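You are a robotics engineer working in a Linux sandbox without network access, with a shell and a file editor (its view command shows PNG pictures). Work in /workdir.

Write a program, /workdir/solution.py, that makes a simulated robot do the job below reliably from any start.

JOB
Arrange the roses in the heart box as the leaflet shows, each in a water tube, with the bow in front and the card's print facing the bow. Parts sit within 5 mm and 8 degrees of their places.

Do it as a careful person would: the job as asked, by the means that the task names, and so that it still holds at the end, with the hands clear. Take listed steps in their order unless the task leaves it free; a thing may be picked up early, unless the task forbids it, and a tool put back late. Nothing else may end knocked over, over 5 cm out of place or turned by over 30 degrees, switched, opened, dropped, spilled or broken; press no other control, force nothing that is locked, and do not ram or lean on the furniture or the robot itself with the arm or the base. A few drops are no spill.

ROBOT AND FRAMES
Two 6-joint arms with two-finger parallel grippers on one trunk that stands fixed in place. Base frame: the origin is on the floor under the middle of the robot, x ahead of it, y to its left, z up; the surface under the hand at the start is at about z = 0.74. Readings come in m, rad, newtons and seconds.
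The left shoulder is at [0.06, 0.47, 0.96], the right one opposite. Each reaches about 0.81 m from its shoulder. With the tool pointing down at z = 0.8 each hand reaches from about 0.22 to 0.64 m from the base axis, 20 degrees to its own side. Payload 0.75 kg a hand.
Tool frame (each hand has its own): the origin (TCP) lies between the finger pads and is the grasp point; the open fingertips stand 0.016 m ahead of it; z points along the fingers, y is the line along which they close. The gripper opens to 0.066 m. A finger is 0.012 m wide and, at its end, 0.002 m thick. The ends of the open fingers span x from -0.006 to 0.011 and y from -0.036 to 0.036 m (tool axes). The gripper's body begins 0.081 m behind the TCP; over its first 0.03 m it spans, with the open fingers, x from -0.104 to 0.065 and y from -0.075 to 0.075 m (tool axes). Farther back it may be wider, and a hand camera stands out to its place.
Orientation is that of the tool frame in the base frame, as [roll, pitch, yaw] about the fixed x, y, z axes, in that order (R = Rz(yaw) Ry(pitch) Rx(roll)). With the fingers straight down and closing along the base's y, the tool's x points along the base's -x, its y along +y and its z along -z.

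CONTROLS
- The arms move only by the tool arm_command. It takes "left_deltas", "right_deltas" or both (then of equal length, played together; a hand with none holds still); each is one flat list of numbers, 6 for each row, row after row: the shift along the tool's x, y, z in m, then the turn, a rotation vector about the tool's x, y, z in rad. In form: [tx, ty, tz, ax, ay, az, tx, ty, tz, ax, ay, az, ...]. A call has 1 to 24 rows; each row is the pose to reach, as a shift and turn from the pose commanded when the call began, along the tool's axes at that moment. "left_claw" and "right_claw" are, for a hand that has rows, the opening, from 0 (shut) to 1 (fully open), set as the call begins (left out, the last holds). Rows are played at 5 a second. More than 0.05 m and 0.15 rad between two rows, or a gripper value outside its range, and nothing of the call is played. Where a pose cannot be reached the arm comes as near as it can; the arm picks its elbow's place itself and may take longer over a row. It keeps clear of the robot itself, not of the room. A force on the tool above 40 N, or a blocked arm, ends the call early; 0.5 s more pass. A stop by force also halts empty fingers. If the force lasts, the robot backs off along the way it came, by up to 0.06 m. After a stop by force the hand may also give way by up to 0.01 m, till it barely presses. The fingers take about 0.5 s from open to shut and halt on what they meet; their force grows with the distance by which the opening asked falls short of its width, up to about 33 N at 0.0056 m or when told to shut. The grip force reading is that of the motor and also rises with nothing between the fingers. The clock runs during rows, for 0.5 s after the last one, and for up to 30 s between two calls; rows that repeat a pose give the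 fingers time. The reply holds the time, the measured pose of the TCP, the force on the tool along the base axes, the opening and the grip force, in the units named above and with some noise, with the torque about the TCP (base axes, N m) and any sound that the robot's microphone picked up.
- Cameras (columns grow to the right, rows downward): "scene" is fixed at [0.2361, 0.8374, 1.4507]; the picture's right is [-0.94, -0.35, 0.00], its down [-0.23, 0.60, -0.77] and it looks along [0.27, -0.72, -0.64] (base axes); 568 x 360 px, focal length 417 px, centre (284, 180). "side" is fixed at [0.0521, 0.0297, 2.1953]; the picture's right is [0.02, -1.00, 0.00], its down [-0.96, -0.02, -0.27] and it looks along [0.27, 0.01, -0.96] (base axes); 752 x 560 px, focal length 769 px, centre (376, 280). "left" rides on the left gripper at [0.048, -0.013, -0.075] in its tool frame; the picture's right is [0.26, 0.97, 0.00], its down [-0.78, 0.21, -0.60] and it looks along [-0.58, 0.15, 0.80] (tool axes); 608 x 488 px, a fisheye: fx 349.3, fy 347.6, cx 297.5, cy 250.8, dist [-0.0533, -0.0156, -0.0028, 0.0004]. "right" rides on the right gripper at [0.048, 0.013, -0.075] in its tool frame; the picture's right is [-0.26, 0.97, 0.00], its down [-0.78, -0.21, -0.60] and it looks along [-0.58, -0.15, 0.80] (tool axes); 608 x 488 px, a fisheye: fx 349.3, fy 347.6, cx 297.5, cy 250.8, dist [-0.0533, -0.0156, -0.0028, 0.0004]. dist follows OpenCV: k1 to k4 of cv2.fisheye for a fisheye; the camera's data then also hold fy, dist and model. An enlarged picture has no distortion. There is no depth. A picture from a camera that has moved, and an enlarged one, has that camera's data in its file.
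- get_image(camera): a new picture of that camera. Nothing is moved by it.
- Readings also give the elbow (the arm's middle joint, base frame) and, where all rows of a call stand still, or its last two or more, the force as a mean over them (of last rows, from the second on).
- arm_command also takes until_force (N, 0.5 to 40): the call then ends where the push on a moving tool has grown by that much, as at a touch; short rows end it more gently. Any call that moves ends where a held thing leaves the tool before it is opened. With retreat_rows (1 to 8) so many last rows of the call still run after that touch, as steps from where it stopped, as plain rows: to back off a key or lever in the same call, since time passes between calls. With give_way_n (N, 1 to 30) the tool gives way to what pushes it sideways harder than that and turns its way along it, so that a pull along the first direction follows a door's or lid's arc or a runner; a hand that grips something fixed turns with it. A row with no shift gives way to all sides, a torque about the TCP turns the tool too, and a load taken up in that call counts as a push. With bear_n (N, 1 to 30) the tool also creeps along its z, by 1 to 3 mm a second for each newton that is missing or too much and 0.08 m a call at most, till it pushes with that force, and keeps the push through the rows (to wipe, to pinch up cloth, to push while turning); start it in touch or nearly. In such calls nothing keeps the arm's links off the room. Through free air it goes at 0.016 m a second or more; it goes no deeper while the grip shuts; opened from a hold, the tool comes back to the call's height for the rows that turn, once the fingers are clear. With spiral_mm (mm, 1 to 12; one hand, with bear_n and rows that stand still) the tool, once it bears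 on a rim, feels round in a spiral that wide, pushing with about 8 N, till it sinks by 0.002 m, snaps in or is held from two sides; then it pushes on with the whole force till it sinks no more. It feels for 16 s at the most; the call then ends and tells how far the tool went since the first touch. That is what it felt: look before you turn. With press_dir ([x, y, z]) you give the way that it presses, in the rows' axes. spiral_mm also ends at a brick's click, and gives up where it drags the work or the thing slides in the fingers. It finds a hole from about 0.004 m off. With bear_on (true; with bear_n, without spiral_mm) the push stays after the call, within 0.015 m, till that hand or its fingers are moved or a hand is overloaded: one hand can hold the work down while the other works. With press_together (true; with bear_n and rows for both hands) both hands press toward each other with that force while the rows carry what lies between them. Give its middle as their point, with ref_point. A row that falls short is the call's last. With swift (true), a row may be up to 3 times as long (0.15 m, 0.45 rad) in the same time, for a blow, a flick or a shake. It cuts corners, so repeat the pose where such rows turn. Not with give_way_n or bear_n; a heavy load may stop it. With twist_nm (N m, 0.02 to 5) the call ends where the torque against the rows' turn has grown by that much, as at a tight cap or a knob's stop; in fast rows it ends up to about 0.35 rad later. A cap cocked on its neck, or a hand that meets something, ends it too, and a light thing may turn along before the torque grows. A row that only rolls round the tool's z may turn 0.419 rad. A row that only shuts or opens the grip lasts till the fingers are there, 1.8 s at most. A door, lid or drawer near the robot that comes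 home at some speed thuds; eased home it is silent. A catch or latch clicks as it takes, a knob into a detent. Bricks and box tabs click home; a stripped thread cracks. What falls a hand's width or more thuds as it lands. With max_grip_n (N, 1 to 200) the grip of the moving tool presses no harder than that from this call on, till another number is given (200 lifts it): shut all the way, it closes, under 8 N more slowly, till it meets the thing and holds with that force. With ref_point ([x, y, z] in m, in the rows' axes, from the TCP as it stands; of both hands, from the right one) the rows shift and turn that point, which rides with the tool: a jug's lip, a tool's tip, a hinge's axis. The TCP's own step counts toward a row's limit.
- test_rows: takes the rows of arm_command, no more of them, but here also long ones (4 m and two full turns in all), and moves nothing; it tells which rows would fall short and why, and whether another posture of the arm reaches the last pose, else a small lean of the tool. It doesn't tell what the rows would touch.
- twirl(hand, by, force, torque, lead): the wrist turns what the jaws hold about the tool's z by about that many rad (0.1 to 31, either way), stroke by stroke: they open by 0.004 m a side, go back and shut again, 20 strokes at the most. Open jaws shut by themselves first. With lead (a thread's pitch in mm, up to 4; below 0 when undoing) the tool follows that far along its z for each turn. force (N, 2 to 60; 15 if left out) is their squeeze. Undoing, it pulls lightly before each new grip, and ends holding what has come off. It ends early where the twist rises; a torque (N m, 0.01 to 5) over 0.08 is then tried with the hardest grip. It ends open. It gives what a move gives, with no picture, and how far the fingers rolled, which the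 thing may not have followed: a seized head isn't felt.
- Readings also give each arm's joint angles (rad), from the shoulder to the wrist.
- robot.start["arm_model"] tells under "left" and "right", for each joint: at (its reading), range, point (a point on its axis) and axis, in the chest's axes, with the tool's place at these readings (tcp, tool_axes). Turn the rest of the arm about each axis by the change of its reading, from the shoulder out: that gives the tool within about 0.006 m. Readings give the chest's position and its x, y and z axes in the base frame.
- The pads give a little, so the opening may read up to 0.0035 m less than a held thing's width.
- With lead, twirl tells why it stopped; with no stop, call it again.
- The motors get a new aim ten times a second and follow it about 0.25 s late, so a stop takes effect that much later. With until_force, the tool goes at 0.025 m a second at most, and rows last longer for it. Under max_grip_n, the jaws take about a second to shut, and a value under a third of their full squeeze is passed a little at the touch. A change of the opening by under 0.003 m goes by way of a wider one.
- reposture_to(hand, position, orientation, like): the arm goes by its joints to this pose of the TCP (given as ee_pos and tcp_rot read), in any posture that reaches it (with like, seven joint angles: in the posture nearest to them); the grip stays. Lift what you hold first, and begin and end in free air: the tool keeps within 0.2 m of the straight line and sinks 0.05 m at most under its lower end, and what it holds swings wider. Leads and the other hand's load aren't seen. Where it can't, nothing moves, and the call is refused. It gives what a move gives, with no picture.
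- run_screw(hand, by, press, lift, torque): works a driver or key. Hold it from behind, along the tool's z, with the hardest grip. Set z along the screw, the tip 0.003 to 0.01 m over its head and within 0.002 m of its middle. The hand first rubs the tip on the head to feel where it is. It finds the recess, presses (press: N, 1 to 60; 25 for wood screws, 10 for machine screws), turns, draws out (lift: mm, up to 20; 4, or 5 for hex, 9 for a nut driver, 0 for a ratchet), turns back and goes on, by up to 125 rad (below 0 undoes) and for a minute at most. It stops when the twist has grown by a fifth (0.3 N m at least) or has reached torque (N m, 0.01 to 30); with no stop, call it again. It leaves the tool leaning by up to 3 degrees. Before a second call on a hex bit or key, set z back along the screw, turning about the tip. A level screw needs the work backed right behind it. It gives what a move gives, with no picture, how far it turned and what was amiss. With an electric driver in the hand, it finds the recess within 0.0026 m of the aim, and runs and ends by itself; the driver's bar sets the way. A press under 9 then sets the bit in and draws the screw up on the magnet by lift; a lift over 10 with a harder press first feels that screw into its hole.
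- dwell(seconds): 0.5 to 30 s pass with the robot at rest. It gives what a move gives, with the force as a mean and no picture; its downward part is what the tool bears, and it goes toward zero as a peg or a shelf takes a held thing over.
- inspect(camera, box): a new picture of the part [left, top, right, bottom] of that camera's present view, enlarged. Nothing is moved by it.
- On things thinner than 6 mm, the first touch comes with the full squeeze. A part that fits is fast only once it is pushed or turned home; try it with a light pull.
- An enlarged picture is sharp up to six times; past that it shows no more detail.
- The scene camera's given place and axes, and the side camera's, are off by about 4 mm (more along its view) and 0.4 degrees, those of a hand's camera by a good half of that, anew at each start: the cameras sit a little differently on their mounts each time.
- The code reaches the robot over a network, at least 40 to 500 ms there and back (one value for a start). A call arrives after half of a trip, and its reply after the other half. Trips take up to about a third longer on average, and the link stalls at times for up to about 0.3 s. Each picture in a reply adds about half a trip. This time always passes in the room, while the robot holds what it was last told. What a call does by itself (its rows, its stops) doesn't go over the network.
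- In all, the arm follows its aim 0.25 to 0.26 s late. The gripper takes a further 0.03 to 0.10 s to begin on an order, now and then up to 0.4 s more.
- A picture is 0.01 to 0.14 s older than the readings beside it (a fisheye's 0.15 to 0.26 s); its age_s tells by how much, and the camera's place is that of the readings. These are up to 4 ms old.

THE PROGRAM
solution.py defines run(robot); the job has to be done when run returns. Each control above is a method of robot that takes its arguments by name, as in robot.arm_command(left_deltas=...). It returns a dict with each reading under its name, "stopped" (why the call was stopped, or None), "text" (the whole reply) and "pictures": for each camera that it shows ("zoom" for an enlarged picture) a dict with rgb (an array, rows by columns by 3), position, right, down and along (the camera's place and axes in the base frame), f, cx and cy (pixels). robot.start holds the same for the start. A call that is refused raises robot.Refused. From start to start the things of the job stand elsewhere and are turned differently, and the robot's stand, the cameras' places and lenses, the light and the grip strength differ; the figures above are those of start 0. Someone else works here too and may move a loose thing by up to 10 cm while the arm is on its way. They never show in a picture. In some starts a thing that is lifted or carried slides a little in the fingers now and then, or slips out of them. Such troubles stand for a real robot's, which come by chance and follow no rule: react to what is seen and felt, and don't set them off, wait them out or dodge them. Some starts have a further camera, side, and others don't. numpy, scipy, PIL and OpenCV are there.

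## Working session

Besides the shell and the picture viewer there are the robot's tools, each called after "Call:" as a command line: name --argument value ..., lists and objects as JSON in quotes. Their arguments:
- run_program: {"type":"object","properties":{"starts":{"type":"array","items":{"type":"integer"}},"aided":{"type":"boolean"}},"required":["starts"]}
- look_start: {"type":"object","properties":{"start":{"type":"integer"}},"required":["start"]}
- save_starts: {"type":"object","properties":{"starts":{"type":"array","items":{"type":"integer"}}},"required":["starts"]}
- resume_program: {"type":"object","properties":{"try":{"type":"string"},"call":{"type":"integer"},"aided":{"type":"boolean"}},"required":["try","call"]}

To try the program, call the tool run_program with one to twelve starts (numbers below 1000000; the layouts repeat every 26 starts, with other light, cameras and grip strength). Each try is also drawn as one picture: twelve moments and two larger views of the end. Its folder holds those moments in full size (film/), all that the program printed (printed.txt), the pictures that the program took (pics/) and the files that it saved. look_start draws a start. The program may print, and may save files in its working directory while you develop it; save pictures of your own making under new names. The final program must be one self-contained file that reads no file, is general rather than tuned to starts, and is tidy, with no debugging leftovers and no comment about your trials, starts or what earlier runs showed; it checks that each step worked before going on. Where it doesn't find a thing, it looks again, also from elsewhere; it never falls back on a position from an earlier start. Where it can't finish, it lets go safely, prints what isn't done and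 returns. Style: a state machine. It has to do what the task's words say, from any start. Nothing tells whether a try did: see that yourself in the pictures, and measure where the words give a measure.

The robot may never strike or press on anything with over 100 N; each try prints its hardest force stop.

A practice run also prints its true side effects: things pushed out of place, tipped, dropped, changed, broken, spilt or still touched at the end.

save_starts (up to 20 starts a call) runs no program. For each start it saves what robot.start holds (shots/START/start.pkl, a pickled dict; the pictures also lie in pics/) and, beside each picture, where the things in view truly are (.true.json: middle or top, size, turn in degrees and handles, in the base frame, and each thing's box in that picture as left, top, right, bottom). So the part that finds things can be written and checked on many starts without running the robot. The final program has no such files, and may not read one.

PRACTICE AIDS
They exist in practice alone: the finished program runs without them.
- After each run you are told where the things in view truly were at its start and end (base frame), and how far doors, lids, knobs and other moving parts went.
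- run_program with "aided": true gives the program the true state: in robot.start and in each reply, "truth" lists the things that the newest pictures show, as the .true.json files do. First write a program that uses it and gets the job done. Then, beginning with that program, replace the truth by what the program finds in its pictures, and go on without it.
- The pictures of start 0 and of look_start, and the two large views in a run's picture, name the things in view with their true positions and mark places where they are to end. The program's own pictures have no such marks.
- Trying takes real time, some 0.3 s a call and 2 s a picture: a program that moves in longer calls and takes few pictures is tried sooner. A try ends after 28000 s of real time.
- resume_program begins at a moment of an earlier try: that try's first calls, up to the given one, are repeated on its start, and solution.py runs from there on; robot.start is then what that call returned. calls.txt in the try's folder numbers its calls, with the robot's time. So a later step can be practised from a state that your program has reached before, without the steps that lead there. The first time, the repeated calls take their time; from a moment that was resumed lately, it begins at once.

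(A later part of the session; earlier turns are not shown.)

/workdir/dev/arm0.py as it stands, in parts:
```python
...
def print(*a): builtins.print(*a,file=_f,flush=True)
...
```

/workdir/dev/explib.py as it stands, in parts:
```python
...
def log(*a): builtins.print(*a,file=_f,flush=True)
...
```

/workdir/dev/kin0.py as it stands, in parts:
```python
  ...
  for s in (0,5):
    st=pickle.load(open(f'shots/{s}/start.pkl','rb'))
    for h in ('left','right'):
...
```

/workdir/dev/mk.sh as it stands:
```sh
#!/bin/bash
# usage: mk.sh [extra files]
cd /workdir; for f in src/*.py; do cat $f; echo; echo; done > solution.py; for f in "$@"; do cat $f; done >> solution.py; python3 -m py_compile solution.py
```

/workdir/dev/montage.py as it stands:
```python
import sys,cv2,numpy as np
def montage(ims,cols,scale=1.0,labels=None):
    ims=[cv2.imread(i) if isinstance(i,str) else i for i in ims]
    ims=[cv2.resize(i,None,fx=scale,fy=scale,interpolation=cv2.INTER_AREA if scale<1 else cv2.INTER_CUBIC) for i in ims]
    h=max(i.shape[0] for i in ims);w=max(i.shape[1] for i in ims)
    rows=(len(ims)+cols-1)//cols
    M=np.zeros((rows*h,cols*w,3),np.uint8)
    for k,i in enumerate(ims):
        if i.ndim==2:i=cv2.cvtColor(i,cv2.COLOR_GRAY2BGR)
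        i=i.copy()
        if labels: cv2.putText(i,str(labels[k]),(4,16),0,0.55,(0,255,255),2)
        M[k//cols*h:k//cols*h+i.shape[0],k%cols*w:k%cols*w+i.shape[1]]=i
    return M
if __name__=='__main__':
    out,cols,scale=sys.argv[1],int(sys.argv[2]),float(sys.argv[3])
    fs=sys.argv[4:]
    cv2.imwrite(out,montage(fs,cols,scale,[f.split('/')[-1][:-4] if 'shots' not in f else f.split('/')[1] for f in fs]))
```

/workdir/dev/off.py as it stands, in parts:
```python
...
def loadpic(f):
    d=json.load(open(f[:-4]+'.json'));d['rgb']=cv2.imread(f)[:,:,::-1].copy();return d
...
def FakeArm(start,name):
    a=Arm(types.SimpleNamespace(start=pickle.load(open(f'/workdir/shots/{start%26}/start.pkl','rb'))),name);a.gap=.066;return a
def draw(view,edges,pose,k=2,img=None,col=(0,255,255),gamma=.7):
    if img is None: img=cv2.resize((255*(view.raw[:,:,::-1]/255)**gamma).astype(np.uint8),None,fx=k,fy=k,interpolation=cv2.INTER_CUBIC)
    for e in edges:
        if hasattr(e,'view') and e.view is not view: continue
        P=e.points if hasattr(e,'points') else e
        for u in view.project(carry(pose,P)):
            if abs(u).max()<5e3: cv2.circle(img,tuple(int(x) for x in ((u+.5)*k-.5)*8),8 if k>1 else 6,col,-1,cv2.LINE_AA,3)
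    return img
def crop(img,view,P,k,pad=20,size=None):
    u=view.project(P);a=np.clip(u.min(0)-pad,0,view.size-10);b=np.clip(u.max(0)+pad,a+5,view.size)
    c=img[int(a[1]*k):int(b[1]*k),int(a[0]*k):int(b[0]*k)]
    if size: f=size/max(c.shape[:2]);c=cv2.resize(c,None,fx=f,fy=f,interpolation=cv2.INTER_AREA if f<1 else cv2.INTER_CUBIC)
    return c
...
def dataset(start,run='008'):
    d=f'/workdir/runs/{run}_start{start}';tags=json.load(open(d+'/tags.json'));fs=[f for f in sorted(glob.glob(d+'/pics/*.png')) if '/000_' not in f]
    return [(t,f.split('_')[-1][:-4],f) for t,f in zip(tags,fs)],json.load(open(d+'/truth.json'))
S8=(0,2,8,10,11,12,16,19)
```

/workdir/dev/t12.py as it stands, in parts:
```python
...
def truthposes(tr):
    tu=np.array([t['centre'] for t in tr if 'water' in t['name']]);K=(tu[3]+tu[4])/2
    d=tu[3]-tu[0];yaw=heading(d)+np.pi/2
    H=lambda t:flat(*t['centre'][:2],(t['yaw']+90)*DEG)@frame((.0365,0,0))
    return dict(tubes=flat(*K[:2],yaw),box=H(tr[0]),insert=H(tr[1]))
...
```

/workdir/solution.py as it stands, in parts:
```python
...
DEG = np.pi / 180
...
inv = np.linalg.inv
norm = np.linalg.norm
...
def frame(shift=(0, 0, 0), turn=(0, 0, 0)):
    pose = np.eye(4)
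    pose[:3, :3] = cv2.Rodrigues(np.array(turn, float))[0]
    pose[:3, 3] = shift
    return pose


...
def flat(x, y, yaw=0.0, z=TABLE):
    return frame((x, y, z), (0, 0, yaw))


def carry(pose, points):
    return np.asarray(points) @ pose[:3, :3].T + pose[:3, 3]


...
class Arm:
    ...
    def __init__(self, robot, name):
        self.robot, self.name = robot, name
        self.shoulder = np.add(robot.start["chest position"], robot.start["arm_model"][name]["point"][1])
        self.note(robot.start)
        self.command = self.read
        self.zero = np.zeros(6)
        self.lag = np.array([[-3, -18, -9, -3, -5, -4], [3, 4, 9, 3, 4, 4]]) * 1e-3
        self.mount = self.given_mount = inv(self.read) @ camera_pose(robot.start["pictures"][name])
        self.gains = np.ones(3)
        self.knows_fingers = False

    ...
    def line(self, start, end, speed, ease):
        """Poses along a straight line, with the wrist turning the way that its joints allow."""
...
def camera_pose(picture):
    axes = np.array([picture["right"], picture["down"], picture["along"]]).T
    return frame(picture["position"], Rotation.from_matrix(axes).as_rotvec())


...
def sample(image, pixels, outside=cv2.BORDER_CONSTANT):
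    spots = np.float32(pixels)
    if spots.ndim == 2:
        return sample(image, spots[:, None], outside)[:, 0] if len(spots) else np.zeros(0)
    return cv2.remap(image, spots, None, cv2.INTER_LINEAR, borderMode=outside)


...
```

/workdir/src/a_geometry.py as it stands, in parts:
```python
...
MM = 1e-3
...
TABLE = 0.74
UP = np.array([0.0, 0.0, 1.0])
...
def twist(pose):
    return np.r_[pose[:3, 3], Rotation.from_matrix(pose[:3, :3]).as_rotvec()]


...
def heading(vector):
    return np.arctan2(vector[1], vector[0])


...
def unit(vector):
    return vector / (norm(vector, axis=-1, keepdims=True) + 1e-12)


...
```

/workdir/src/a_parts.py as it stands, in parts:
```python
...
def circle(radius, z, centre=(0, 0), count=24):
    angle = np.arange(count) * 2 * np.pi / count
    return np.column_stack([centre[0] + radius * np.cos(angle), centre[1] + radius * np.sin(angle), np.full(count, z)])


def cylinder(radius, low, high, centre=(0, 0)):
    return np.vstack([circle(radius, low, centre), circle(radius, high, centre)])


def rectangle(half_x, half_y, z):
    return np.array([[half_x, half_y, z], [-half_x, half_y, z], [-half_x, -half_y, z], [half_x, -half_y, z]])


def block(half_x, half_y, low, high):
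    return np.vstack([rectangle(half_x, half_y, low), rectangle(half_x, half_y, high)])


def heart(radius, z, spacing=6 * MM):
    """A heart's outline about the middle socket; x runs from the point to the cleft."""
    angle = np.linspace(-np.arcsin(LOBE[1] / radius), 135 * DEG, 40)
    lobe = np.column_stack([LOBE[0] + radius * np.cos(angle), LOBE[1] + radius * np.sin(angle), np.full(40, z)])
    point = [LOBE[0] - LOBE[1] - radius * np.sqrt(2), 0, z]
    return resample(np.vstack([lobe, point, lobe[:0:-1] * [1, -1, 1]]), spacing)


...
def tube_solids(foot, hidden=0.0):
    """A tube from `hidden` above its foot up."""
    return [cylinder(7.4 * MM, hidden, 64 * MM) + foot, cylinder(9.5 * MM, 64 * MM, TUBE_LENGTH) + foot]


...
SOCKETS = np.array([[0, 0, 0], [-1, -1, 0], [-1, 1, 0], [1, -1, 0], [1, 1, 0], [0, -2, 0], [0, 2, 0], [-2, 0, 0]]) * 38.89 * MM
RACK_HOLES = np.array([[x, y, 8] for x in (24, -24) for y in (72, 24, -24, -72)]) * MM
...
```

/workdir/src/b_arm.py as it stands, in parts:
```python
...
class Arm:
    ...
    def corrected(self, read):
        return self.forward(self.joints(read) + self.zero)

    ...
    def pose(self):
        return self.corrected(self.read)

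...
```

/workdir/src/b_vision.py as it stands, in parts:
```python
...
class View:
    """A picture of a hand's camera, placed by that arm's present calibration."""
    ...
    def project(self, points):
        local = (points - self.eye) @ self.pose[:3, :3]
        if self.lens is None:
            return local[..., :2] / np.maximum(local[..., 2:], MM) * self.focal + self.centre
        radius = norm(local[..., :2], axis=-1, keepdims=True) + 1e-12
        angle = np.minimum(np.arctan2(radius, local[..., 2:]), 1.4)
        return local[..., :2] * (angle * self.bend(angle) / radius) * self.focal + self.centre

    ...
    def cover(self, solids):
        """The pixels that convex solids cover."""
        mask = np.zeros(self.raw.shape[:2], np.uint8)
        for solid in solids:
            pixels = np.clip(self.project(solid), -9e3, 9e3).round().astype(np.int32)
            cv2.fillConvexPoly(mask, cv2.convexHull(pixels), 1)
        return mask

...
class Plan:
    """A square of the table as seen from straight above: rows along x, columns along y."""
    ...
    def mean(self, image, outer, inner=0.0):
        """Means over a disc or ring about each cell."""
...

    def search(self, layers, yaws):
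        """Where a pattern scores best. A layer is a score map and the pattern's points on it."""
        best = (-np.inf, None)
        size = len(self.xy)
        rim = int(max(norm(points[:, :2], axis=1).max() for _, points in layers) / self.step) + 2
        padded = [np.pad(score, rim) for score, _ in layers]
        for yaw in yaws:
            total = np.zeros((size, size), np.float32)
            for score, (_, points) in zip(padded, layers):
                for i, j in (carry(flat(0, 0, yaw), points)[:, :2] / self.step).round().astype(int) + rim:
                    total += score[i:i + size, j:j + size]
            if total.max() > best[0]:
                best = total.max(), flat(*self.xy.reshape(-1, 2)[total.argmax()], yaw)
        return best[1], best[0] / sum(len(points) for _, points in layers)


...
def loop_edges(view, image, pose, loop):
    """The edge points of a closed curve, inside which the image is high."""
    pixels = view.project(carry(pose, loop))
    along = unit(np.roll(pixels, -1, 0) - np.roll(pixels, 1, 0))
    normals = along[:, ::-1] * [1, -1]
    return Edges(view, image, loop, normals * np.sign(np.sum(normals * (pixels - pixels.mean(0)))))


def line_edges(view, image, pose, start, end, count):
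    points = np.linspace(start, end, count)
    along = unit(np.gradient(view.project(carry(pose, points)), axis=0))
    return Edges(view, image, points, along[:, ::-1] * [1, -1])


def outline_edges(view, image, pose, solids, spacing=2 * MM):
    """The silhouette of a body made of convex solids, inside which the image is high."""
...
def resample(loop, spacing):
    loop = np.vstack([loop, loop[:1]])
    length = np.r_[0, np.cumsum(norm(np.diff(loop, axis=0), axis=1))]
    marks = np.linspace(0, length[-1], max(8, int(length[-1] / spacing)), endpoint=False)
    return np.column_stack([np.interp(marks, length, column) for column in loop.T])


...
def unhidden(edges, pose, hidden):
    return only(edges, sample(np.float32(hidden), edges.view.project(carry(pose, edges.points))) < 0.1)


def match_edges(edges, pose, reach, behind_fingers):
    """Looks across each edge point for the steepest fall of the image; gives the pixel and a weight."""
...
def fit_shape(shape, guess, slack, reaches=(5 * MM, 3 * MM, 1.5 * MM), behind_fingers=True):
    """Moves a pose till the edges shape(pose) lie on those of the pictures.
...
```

View /workdir/out/a.png

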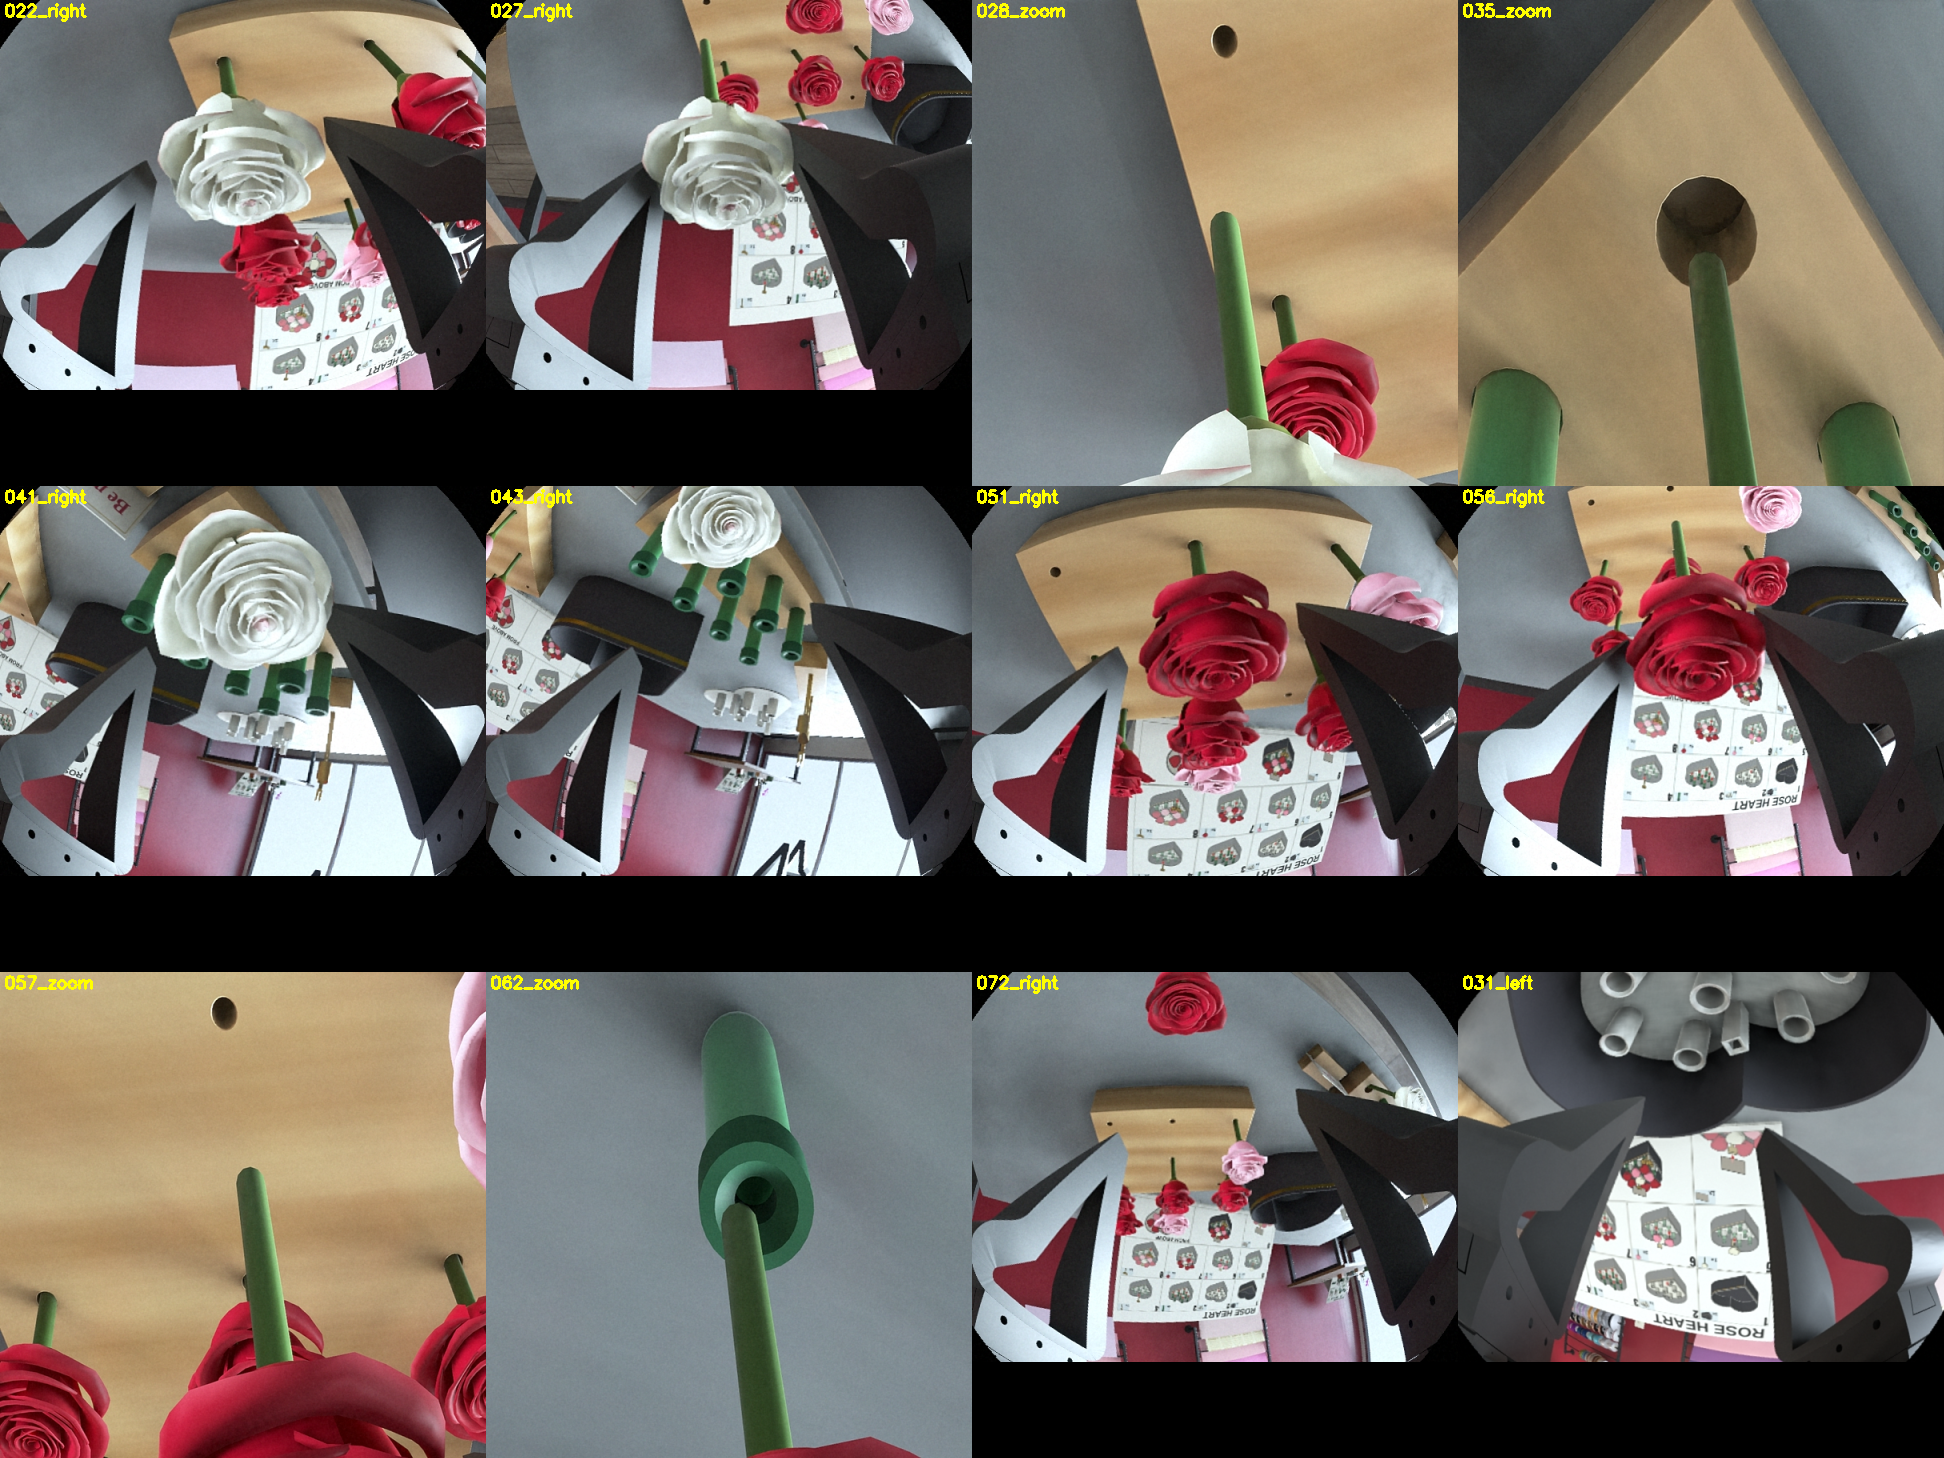

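```bash
cd /workdir
cat > dev/t16.py <<'E'
from off import *
ims=[]
for s in range(26):
    st=pickle.load(open(f'shots/{s}/start.pkl','rb'));cam='side' if 'side' in st['pictures'] else 'scene';p=st['pictures'][cam]
    tr=sum((json.load(open(f))['things'] for f in glob.glob(f'shots/{s}/pics/*.true.json')),[]);b=[t for t in tr if t['name']=='heart box'][0];i=[t for t in tr if 'insert' in t['name']][0]
    H=lambda t:flat(*t['centre'][:2],(t['yaw']+90)*DEG)@frame((.0365,0,0))
    c=b['centre'];X,Y=np.meshgrid(c[0]+np.arange(.26,-.32,-.002),c[1]+np.arange(.66,-.3,-.002),indexing='ij');q=carry(inv(camera_pose(p)),np.dstack([X,Y,0*X+.745]))
    im=sample(p['rgb'][:,:,::-1].copy(),q[...,:2]/q[...,2:]*p['f']+[p['cx'],p['cy']]);cv2.line(im,(0,76),(480,76),(0,255,255),1);ims.append(im)
    print(s,c[:2],b['yaw'],'d %.2f'%norm(H(b)[:2,3]-[.06,.47]),'ins',(np.subtract(i['centre'],c)[:2]),i['yaw'],'%.2f'%norm(H(i)[:2,3]-[.06,.47]))
cv2.imwrite('out/a.png',montage(ims,5,.8,list(range(26))))
E
python3 dev/t16.py; grep None runs/009_start8/log.txt
```

```text
0 [0.541, 0.025] -86.0 d 0.68 ins [0.05 0.34] -77.0 0.57
1 [0.581, 0.094] -96.0 d 0.67 ins [-0.04  0.31] 1.0 0.48
2 [0.501, 0.163] -106.0 d 0.57 ins [0.01 0.36] -177.0 0.46
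3 [0.552, 0.072] -93.0 d 0.66 ins [0.05 0.29] -90.0 0.59
4 [0.545, 0.103] -88.0 d 0.64 ins [0.   0.33] -83.0 0.52
5 [0.551, 0.09] -88.0 d 0.65 ins [0.04 0.3 ] -91.0 0.58
6 [0.52, 0.157] -87.0 d 0.59 ins [-0.01  0.28] 168.0 0.45
7 [0.573, 0.052] -94.0 d 0.69 ins [-0.01  0.31] 96.0 0.48
8 [0.544, 0.18] -90.0 d 0.60 ins [0.03 0.26] -80.0 0.55
9 [0.443, 0.026] -85.0 d 0.61 ins [0.03 0.28] -77.0 0.47
10 [0.489, 0.073] -86.0 d 0.61 ins [0.01 0.33] -74.0 0.48
11 [0.608, 0.071] -89.0 d 0.71 ins [-0.03  0.3 ] 85.0 0.49
12 [0.617, 0.131] -97.0 d 0.69 ins [0.03 0.28] -87.0 0.62
13 [0.544, 0.002] -98.0 d 0.70 ins [0.05 0.3 ] -82.0 0.59
14 [0.511, 0.011] -88.0 d 0.67 ins [0.01 0.29] -95.0 0.53
15 [0.494, 0.03] -90.0 d 0.64 ins [-0.06  0.26] -89.0 0.45
16 [0.467, -0.052] -97.0 d 0.69 ins [0.02 0.32] -90.0 0.51
17 [0.602, 0.136] -95.0 d 0.67 ins [-0.11  0.35] 167.0 0.43
18 [0.494, 0.144] -94.0 d 0.57 ins [-0.03  0.27] -91.0 0.45
19 [0.489, -0.011] -90.0 d 0.67 ins [-0.04  0.28] -67.0 0.46
20 [0.5, 0.019] -89.0 d 0.66 ins [0.02 0.28] 173.0 0.50
21 [0.505, 0.062] -88.0 d 0.63 ins [0.   0.32] 3.0 0.45
22 [0.547, 0.141] -93.0 d 0.62 ins [0.01 0.27] 168.0 0.50
23 [0.5, 0.049] -95.0 d 0.64 ins [0.12 0.32] 107.0 0.54
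24 [0.477, 0.036] -80.0 d 0.62 ins [0.02 0.35] -102.0 0.48
25 [0.45, 0.084] -88.0 d 0.57 ins [0.07 0.31] -104.0 0.50
None
None
None [ 0.3 -1.4  4.4 -0.6 -0.   0.4]
None [ 0.2  3.  -1.4  0.4  0.3  0.1]
None [-0.9  1.8 -3.6  0.4  0.5  0. ]
None [-0.2 -3.5  3.4 -0.6 -0.2  0. ]
```

View /workdir/out/a.png

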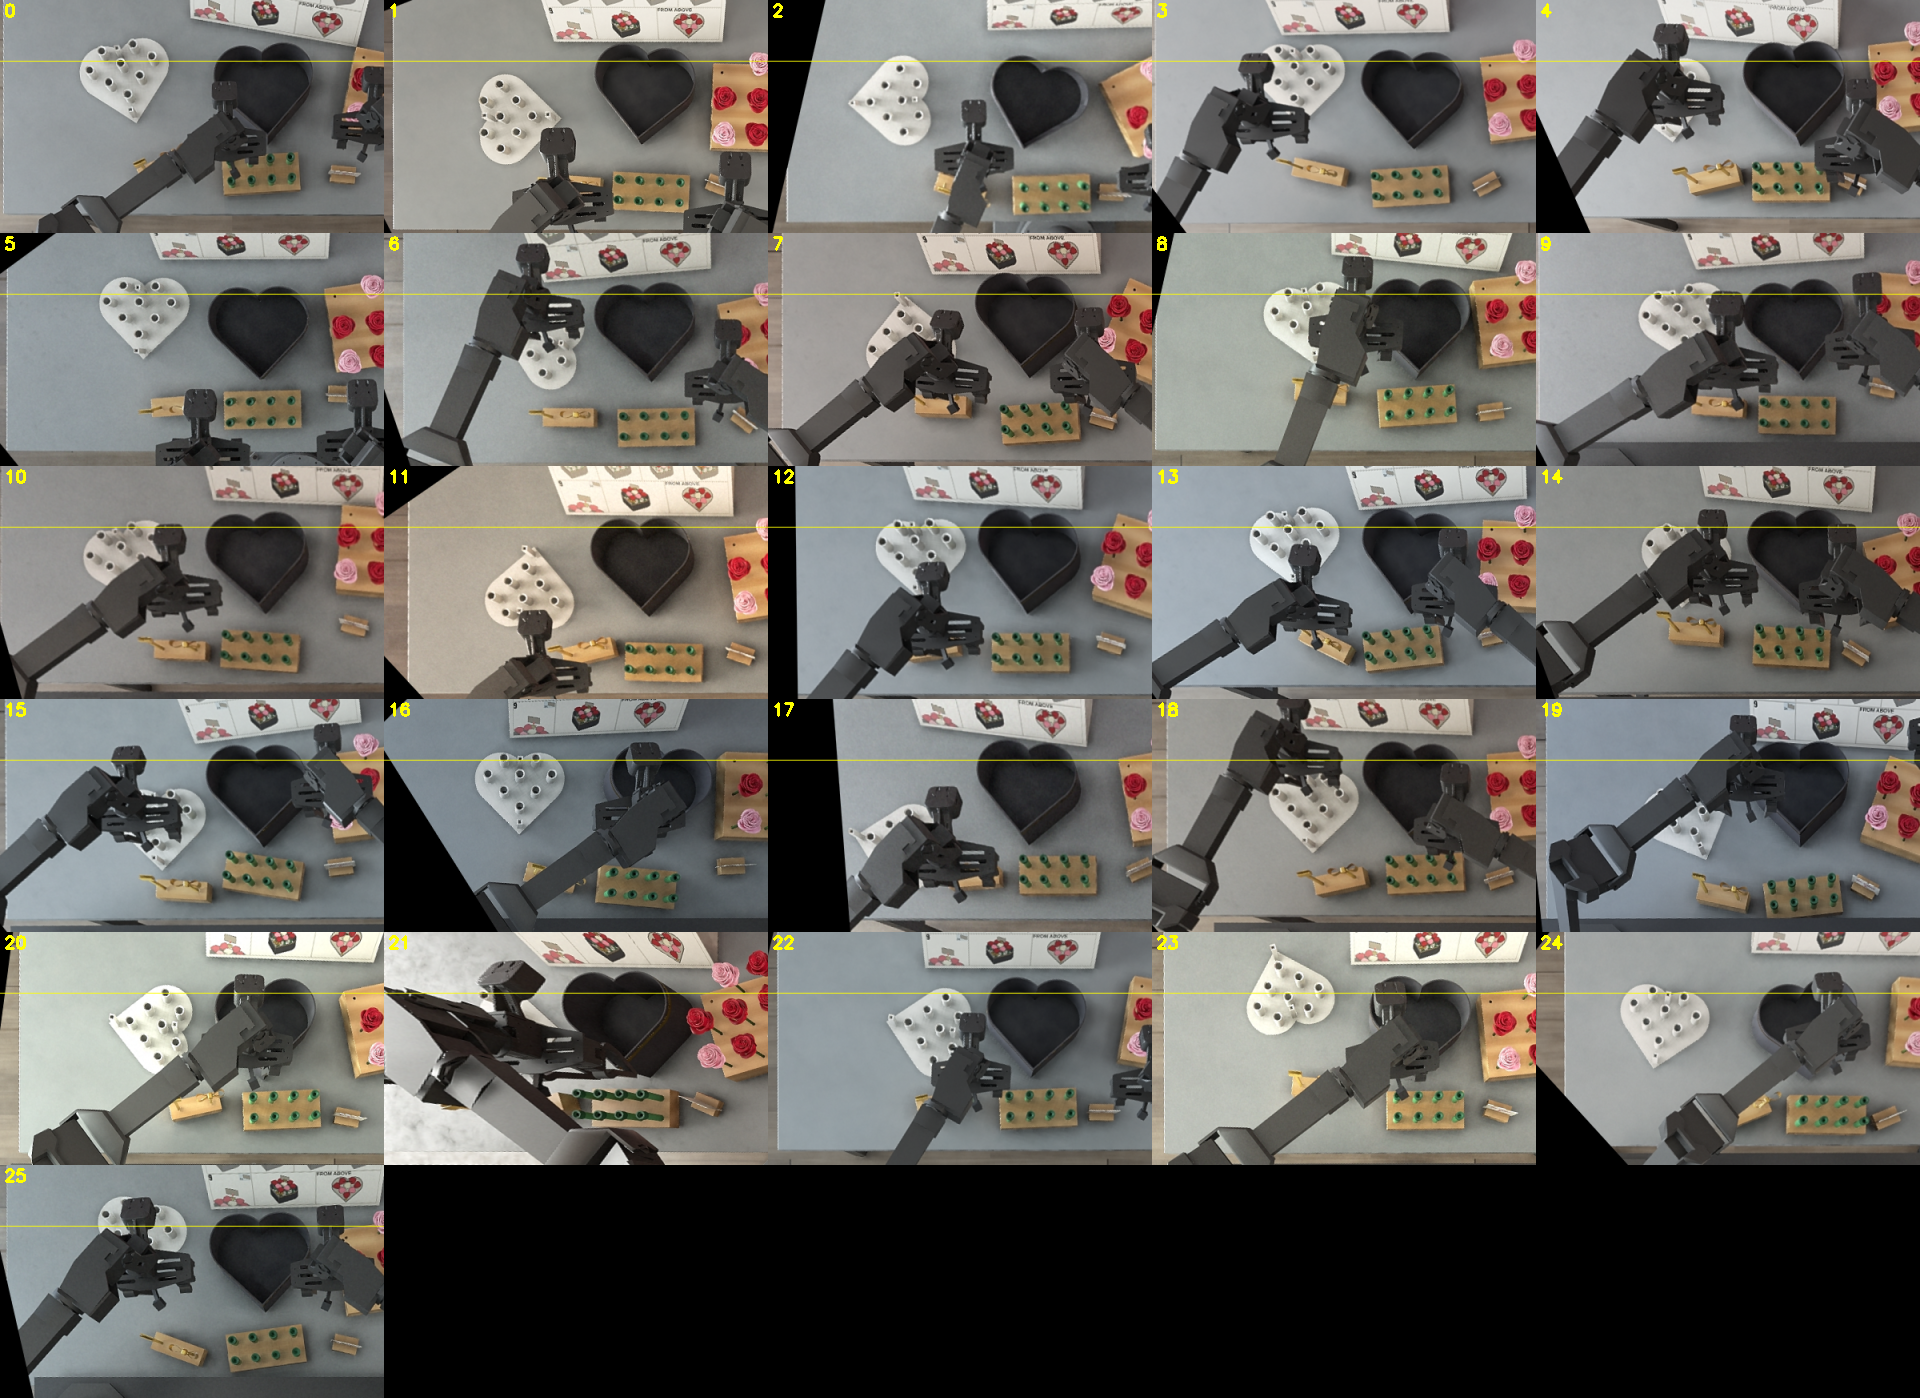

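```bash
cd /workdir
cat > src/c_find.py <<'E'
# ---------------------------------------------------------------- what the things look like

LOOSE = np.r_[[20 * MM] * 3, [4 * DEG] * 3]
ON_TABLE = np.r_[10 * MM, 10 * MM, 0, 0, 0, 4 * DEG]
WIDE = np.array([7, 5, 3, 1.5]) * MM


def finger_edges(view, image, pose):
    return [line_edges(view, image, pose, np.multiply(start, mirror), np.multiply(end, mirror), count)
            for start, end, count in FINGER_LINES for mirror in ([MM, MM, MM], [MM, -MM, MM])]


def tubes_edges(view, pose):
    solids = [solid for hole in RACK_HOLES for solid in tube_solids(hole, RACK_TOP - hole[2])]
    return [outline_edges(view, view.green, pose, solids, 3 * MM)]


def socket_edges(view, pose, sockets=SOCKETS):
    return [loop_edges(view, -view.light, pose, circle(7.95 * MM, 38.25 * MM, socket, 16)) for socket in sockets]


def plate_edges(view, pose):
    posts = view.cover(carry(pose, cylinder(13 * MM, 0, 42 * MM, socket)) for socket in SOCKETS)
    return [unhidden(loop_edges(view, view.light, pose, heart(65.5 * MM, 3 * MM, 4 * MM)), pose, posts)]


def insert_edges(view, pose):
    return socket_edges(view, pose) + plate_edges(view, pose)


def spot_tubes(view, centre):
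    plan = Plan(centre, 0.3, 3 * MM)
    layers = []
    for height in (45 * MM, 60 * MM, 77 * MM):
        green = np.prod(plan.level(view, view.green, TABLE + height), 0)
        layers.append((plan.mean(green, 6 * MM) - plan.mean(green, 22 * MM, 12 * MM), RACK_HOLES))
    return [plan.search(layers, np.arange(-90, 90, 3) * DEG)]


def spot_insert(view, centre):
    plan = Plan(centre, 0.3, 2.5 * MM)
    light, seen = plan.level(view, view.light, TABLE + 39 * MM)
    holes = np.clip(plan.mean(light, 14 * MM, 9 * MM) - plan.mean(light, 6 * MM), -0.2, 0.3) * (plan.mean(seen, 14 * MM) > 0.95)
    white = plan.contrast(*plan.level(view, view.light, TABLE + 3 * MM), 0.1)
    layers = [(3 * holes, SOCKETS), (white, heart(60 * MM, 0, 18 * MM)), (-white, heart(71 * MM, 0, 20 * MM))]
    return [plan.search(layers, np.arange(first, first + 60, 4) * DEG) for first in range(0, 360, 60)]
E
python3 - <<'E'
p='src/a_parts.py';s=open(p).read()
s+='''RACK_TOP = 29 * MM
FINGER_LINES = [((6.5, 32.77, 14.5), (-0.5, 32.63, 14.1), 8), ((9.4, 35.72, 12.3), (15.84, 49.85, -20), 16),
                ((-1.77, 32.89, 11.3), (-20.55, 38.25, -40), 20)]
'''
open(p,'w').write(s)
p='src/b_vision.py';s=open(p).read()
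s=s.replace('''    def search(self''','''    def contrast(self, image, seen, limit):
        """How far each cell stands out from what is round it."""
        around = self.mean(image * seen, 18 * MM) / (self.mean(seen, 18 * MM) + 1e-3)
        return self.mean(np.clip(image - around, -limit, limit) * seen, 3 * MM)

    def search(self''').replace("return best[1], best[0] / sum(len(points) for _, points in layers)","return best[0] / sum(len(points) for _, points in layers), best[1]")
open(p,'w').write(s)
E
cat > src/d_calibrate.py <<'E'
# ---------------------------------------------------------------- calibration

def learn_camera(arm, views):
    """Takes the colour cast from the grey of the table, and the camera's seat from where it shows the fingers."""
    pixels = np.vstack([view.raw[view.clear > 0][::9] for view in views]) + 1.0
    casts = np.log(pixels.mean(1, keepdims=True) / pixels)[(pixels.min(1) > 50) & (pixels.max(1) < 245)]
    cast = np.median(casts, 0)
    for _ in range(8):
        cast = np.average(casts, 0, np.exp(-(norm(casts - cast, axis=1) / 0.05) ** 2) + 1e-9)
    arm.gains = np.exp(cast)
    stack = np.array([view.colour for view in views])
    still, view = np.dstack([stack.mean(0), stack.std(0).sum(2)]), views[0]
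    fits = [fit_shape(lambda pose: finger_edges(view, still, pose), view.tool @ frame((x * MM, 0, z * MM)), [2.5 * MM] * 3 + [0] * 3,
                      np.array([4, 3, 2, 1]) * MM, behind_fingers=False) for x in (0, -3, 3) for z in (0, -4, 4)]
    best = max(fits, key=lambda fit: fit.support - 10 * norm((fit.pose - view.tool)[:3, 3]))
    arm.mount, arm.knows_fingers = inv(best.pose) @ view.pose, True
    return best.support


def learn_joints(arms, sightings):
    """Finds the joints' zero errors with which all sightings of a thing agree and put it flat on the table.

    A sighting is the thing's name, the view, and the thing's pose in the tool's frame. Gives the worst miss.
    """
    guesses = {name: level(view.tool @ local) for name, view, local in sightings}
    spread = np.tile([1.2, 0.6, 0.8, 3, 2, 3], len(arms)) * DEG
    middle = frame(UP * 40 * MM)

    def misses(state):
        for arm, zero in zip(arms, state[:len(spread)].reshape(-1, 6)):
            arm.zero = zero.copy()
        moves = dict(zip(guesses, state[len(spread):].reshape(-1, 3)))
        return np.array([twist(inv(guesses[name] @ flat(*moves[name], 0) @ middle) @ view.arm.corrected(view.read) @ local @ middle)
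                         for name, view, local in sightings]) / [0.5 * MM, 0.5 * MM, 0.7 * MM, 0.4 * DEG, 0.4 * DEG, 0.2 * DEG]

    state = least_squares(lambda state: np.r_[misses(state).ravel(), state[:len(spread)] / spread],
                          np.zeros(len(spread) + 3 * len(guesses)), loss="soft_l1", f_scale=2.0, max_nfev=15, ftol=1e-3).x
    return misses(state)
E
cat >> src/a_geometry.py <<'E'


def level(pose, z=TABLE):
    return flat(*pose[:2, 3], heading(pose[:, 0]), z)
E
python3 - <<'E'
import re
for p in ('/workdir/src/a_geometry.py','/workdir/src/b_vision.py','/workdir/src/a_parts.py'):
    s=open(p).read();s=re.sub(r'\n{4,}','\n\n\n',s).rstrip()+'\n';open(p,'w').write(s)
E
cat > dev/t17.py <<'E'
from off import *
from t12 import truthposes
import time
CAL={};M=[]
for s in S8:
    D,tr=dataset(s);T=truthposes(tr);arms={n:FakeArm(s,n) for n in('left','right')};S=[];t0=time.time()
    for n,a in arms.items():
        sup=learn_camera(a,[View(a,loadpic(f)) for t,m,f in D if m==n][:4]);print(s,n,round(sup,2),(a.mount-a.given_mount)[:3,3]*1e3,a.gains)
    for t,n,f in D:
        if t not in('insert','tubes'):continue
        v=View(arms[n],loadpic(f));sp,ed=(spot_insert,insert_edges) if t=='insert' else (spot_tubes,tubes_edges)
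        G=sorted(sp(v,T[t][:2,3]+.05),key=lambda g:-g[0])[:3];Fs=[fit_shape(lambda p:ed(v,p),g[1],LOOSE,WIDE) for g in G];F=max(Fs,key=lambda f:f.support)
        if F is not Fs[0] or F.support<.8 or t=='insert' and s==12: print(t,np.array([g[0] for g in G]),np.array([f.support for f in Fs]))
        S.append((t,v,inv(v.tool)@F.pose))
    t1=time.time();m=learn_joints(list(arms.values()),S);M.append(m);print('  ',np.r_[arms['left'].zero,arms['right'].zero]/DEG,np.sqrt((m**2).mean(0)),round(t1-t0,1),round(time.time()-t1,1))
    CAL[s]={n:(a.zero,a.mount,a.gains) for n,a in arms.items()}
pickle.dump(CAL,open('out/cal2.pkl','wb'));print(np.mean(M,0))
E
python3 dev/t17.py
```

```text
0 left 1.0 [-0.94 -1.51  1.08] [1.04 0.99 0.97]
0 right 1.0 [-1.24 -0.11  0.43] [0.99 0.99 1.02]
tubes [0.61] [0.79]
   [ 0.11  0.01  0.09 -0.23  0.25 -2.7  -1.31 -0.32  0.29  4.08  0.77 -0.1 ] [0.68 0.79 0.82 0.76 1.42 0.42] 3.2 0.7
2 left 1.0 [ 0.47 -0.1  -1.35] [1.01 1.   0.99]
2 right 1.0 [-2.27 -0.22  1.87] [1.07 0.99 0.95]
   [ 0.66  0.05  0.08 -0.56  1.11 -0.87 -0.54 -0.17  0.01  2.76 -0.71 -2.37] [0.69 0.46 0.72 1.08 1.25 0.72] 4.0 0.7
8 left 1.0 [ 1.36  1.57 -2.31] [0.98 0.97 1.05]
8 right 0.97 [-2.33  2.1   0.81] [0.93 0.98 1.1 ]
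tubes [0.35] [0.8]
   [ 0.19  0.1  -0.08 -2.65  0.18  3.18 -1.31 -0.53  0.51  2.74  2.93 -0.92] [0.45 0.57 0.75 0.75 1.16 0.56] 3.6 0.7
10 left 1.0 [ 1.64 -1.    3.69] [1.03 0.99 0.99]
10 right 1.0 [ 0.14 -0.35 -2.16] [0.95 1.   1.05]
tubes [0.58] [0.76]
   [-0.9  -0.01  0.18  1.71 -1.25 -3.47  0.15  0.01 -0.05  0.33  0.13 -0.21] [1.1  1.13 0.54 0.85 1.77 0.44] 3.1 0.4
11 left 1.0 [ 1.73 -1.4  -0.43] [0.97 0.98 1.06]
11 right 1.0 [ 1.18  2.01 -3.08] [0.98 0.98 1.04]
   [-2.02  0.41 -0.43  4.49 -1.1  -5.44  0.95 -0.16  0.59 -2.01 -1.02 -0.28] [0.83 0.89 0.79 1.15 0.97 0.48] 5.1 1.2
12 left 1.0 [-2.08  2.28  1.14] [1.03 1.   0.97]
12 right 1.0 [ 3.87 -1.5  -0.86] [1.03 0.99 0.98]
insert [0.13 0.11 0.11] [0.98 0.64 0.98]
insert [0.13 0.11 0.1 ] [0.96 0.96 0.71]
insert [0.12 0.1  0.09] [0.95 0.7  0.6 ]
insert [0.09 0.09 0.08] [1.   0.66 1.  ]
   [ 1.18  0.45 -0.69 -3.49  2.34 -0.33  0.58 -0.4   0.48 -0.65  0.27 -0.21] [0.64 1.34 0.72 1.   0.93 0.62] 3.3 0.7
16 left 1.0 [0.09 0.34 1.53] [1.04 0.99 0.98]
16 right 1.0 [ 2.49  0.4  -1.84] [1.09 0.98 0.94]
insert [0.13 0.1  0.1 ] [0.95 0.95 0.72]
insert [0.13 0.13 0.1 ] [0.96 0.96 0.71]
insert [0.1  0.1  0.09] [0.59 1.   0.61]
tubes [0.53] [0.75]
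   [-0.71  0.53 -0.44  2.49 -0.8  -0.71  0.44  0.68 -0.3  -2.99  0.58  0.18] [0.81 1.38 0.87 1.49 1.37 1.03] 2.8 0.9
19 left 1.0 [-0.37  0.16 -0.3 ] [1.05 1.   0.96]
19 right 1.0 [-3.67 -1.97 -0.96] [1.06 1.   0.95]
tubes [0.63] [0.72]
tubes [0.6] [0.76]
tubes [0.46] [0.79]
tubes [0.57] [0.73]
   [-0.01  0.27  0.04  0.64  0.31  1.19  0.43 -0.11  0.51 -0.72 -0.55 -1.13] [0.86 0.74 1.47 0.56 1.52 0.33] 2.9 0.7
[[-0.16 -0.42  0.26 -0.17  0.91 -0.04]
 [ 0.09  1.29  0.04  0.05  0.43 -0.13]
 [ 0.61 -0.63 -0.31 -0.41  0.88  0.04]
 [-0.51 -0.13 -0.19  0.21  0.75  0.03]
 [ 0.5  -0.73 -0.62  1.62 -2.99  0.09]
 [ 0.32  0.01  0.21  0.07 -0.06 -0.6 ]
 [-0.63  0.61  0.15  0.6  -0.72  0.01]
 [-0.26  0.25  0.57  0.76 -1.2   0.5 ]
 [-0.83 -0.04 -0.7   0.45 -1.77  0.16]
 [ 0.46  0.7   0.05  0.66 -0.34  0.6 ]
 [-0.05  0.12  0.03  0.28 -0.36  0.13]
 [ 0.34 -0.74  0.24  0.5  -0.23 -0.58]]
```

```bash
cd /workdir && cat >> dev/off.py <<'E'
def calarm(s,n):
    a=FakeArm(s,n);a.zero,a.mount,a.gains=pickle.load(open('/workdir/out/cal2.pkl','rb'))[s][n];a.knows_fingers=True;return a
def truthposes(tr):
    tu=np.array([t['centre'] for t in tr if 'water' in t['name']]);K=(tu[3]+tu[4])/2
    H=lambda t:flat(*t['centre'][:2],(t['yaw']+90)*DEG)@frame((.0365,0,0))
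    return dict(tubes=flat(*K[:2],heading(tu[3]-tu[0])+np.pi/2),box=H(tr[0]),insert=H(tr[1]))
def ls(build,x0,reach,n=3):
    x=np.array(x0,float)
    for it in range(n):
        ms=[]
        for e,pose in build(x):
            u=e.view.project(carry(pose,e.points));keep=np.all((u>3)&(u<e.view.size-4),1)&(sample(e.view.clear,u)>.9)
            e2,f,w=match_edges(e,pose,reach/(it+1),True);ms.append((keep,e2.normals,f,w))
        r=least_squares(lambda y:np.concatenate([np.sum((e.view.project(carry(p,e.points[k]))-f)*N,1)*w for (e,p),(k,N,f,w) in zip(build(y),ms)]+[(y-x0)*.1]),x,loss='cauchy',f_scale=.5,max_nfev=12);x=r.x
    return x
E
cat > dev/t18.py <<'E'
from off import *
X=[];ims=[]
for s in S8:
    D,tr=dataset(s);T=truthposes(tr);a=calarm(s,'left');vs=[View(a,loadpic(f)) for t,n,f in D if t=='tubes' and n=='left']
    G=fit_shape(lambda p:sum((tubes_edges(v,p) for v in vs),[]),spot_tubes(vs[0],T['tubes'][:2,3])[0][1],ON_TABLE,WIDE).pose
    E0=[tubes_edges(v,G)[0] for v in vs]
    def b(x):
        out=[];P=G@flat(x[0]*MM,x[1]*MM,x[2]*DEG,0)
        for e in E0:
            c=RACK_HOLES[np.argmin(norm(e.points[:,None,:2]-RACK_HOLES[:,:2],axis=2),1)];d=(e.points-c)[:,:2];r=norm(d,axis=1);z=e.points[:,2];q=e.points.copy()
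            q[:,:2]+=unit(d)*np.where(r>8.5*MM,x[3],x[4])[:,None]*MM+c[:,:2]*x[8]/48
            q[:,2]+=MM*(x[5]*(z<.0291)+x[6]*(z>.0829)+x[7]*(abs(z-.072)<1e-4));out.append((e._replace(points=q),P))
            v=e.view;out.append((loop_edges(v,v.warm,P,resample(rectangle(.045,.092,.029),.005)*[1+x[9]/45,1+x[10]/92,1+x[5]/29]),P))
        return out
    X.append(ls(b,np.zeros(11),2.5*MM));print(X[-1])
    v=[View(a,loadpic(f)) for t,n,f in D if t=='box'][0];P=G@inv(T['tubes'])@T['box'];ims.append(crop(draw(v,[heart(.0705,.086),heart(.0705,0)],P,3),v,carry(P,heart(.09,.05)),3,20,480))
print(np.median(X,0));cv2.imwrite('out/a.png',montage(ims,4))
E
python3 dev/t18.py
```

```text
[ 0.13  0.05 -0.03 -0.1  -0.32 -1.8  -1.53 -0.22  0.46  1.85  3.33]
[-0.07 -0.06  0.13 -0.2  -0.22 -0.57 -0.61  0.02  0.23  1.72  2.71]
[-0.05 -0.06  0.08 -0.16 -0.15 -0.48 -0.35 -0.06  0.07  1.69  3.01]
[ 0.34 -0.25 -0.08 -0.2  -0.38 -1.59 -1.22 -0.53  0.53  2.12  4.31]
[-0.17  0.09  0.03 -0.14 -0.17  1.86  1.05  1.23 -0.21  1.34  3.06]
[ 0.36 -0.2  -0.06  0.02 -0.07 -3.09 -1.78 -1.62  0.46  2.24  4.16]
[-0.    0.03  0.09 -0.15 -0.45 -1.46  0.35  0.72  0.36  2.26  3.34]
[-0.22  0.3   0.09 -0.29 -0.69 -0.22  1.64  1.86  0.21  2.13  3.72]
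[-0.02 -0.01  0.05 -0.16 -0.27 -1.01 -0.48 -0.02  0.3   1.99  3.34]
```

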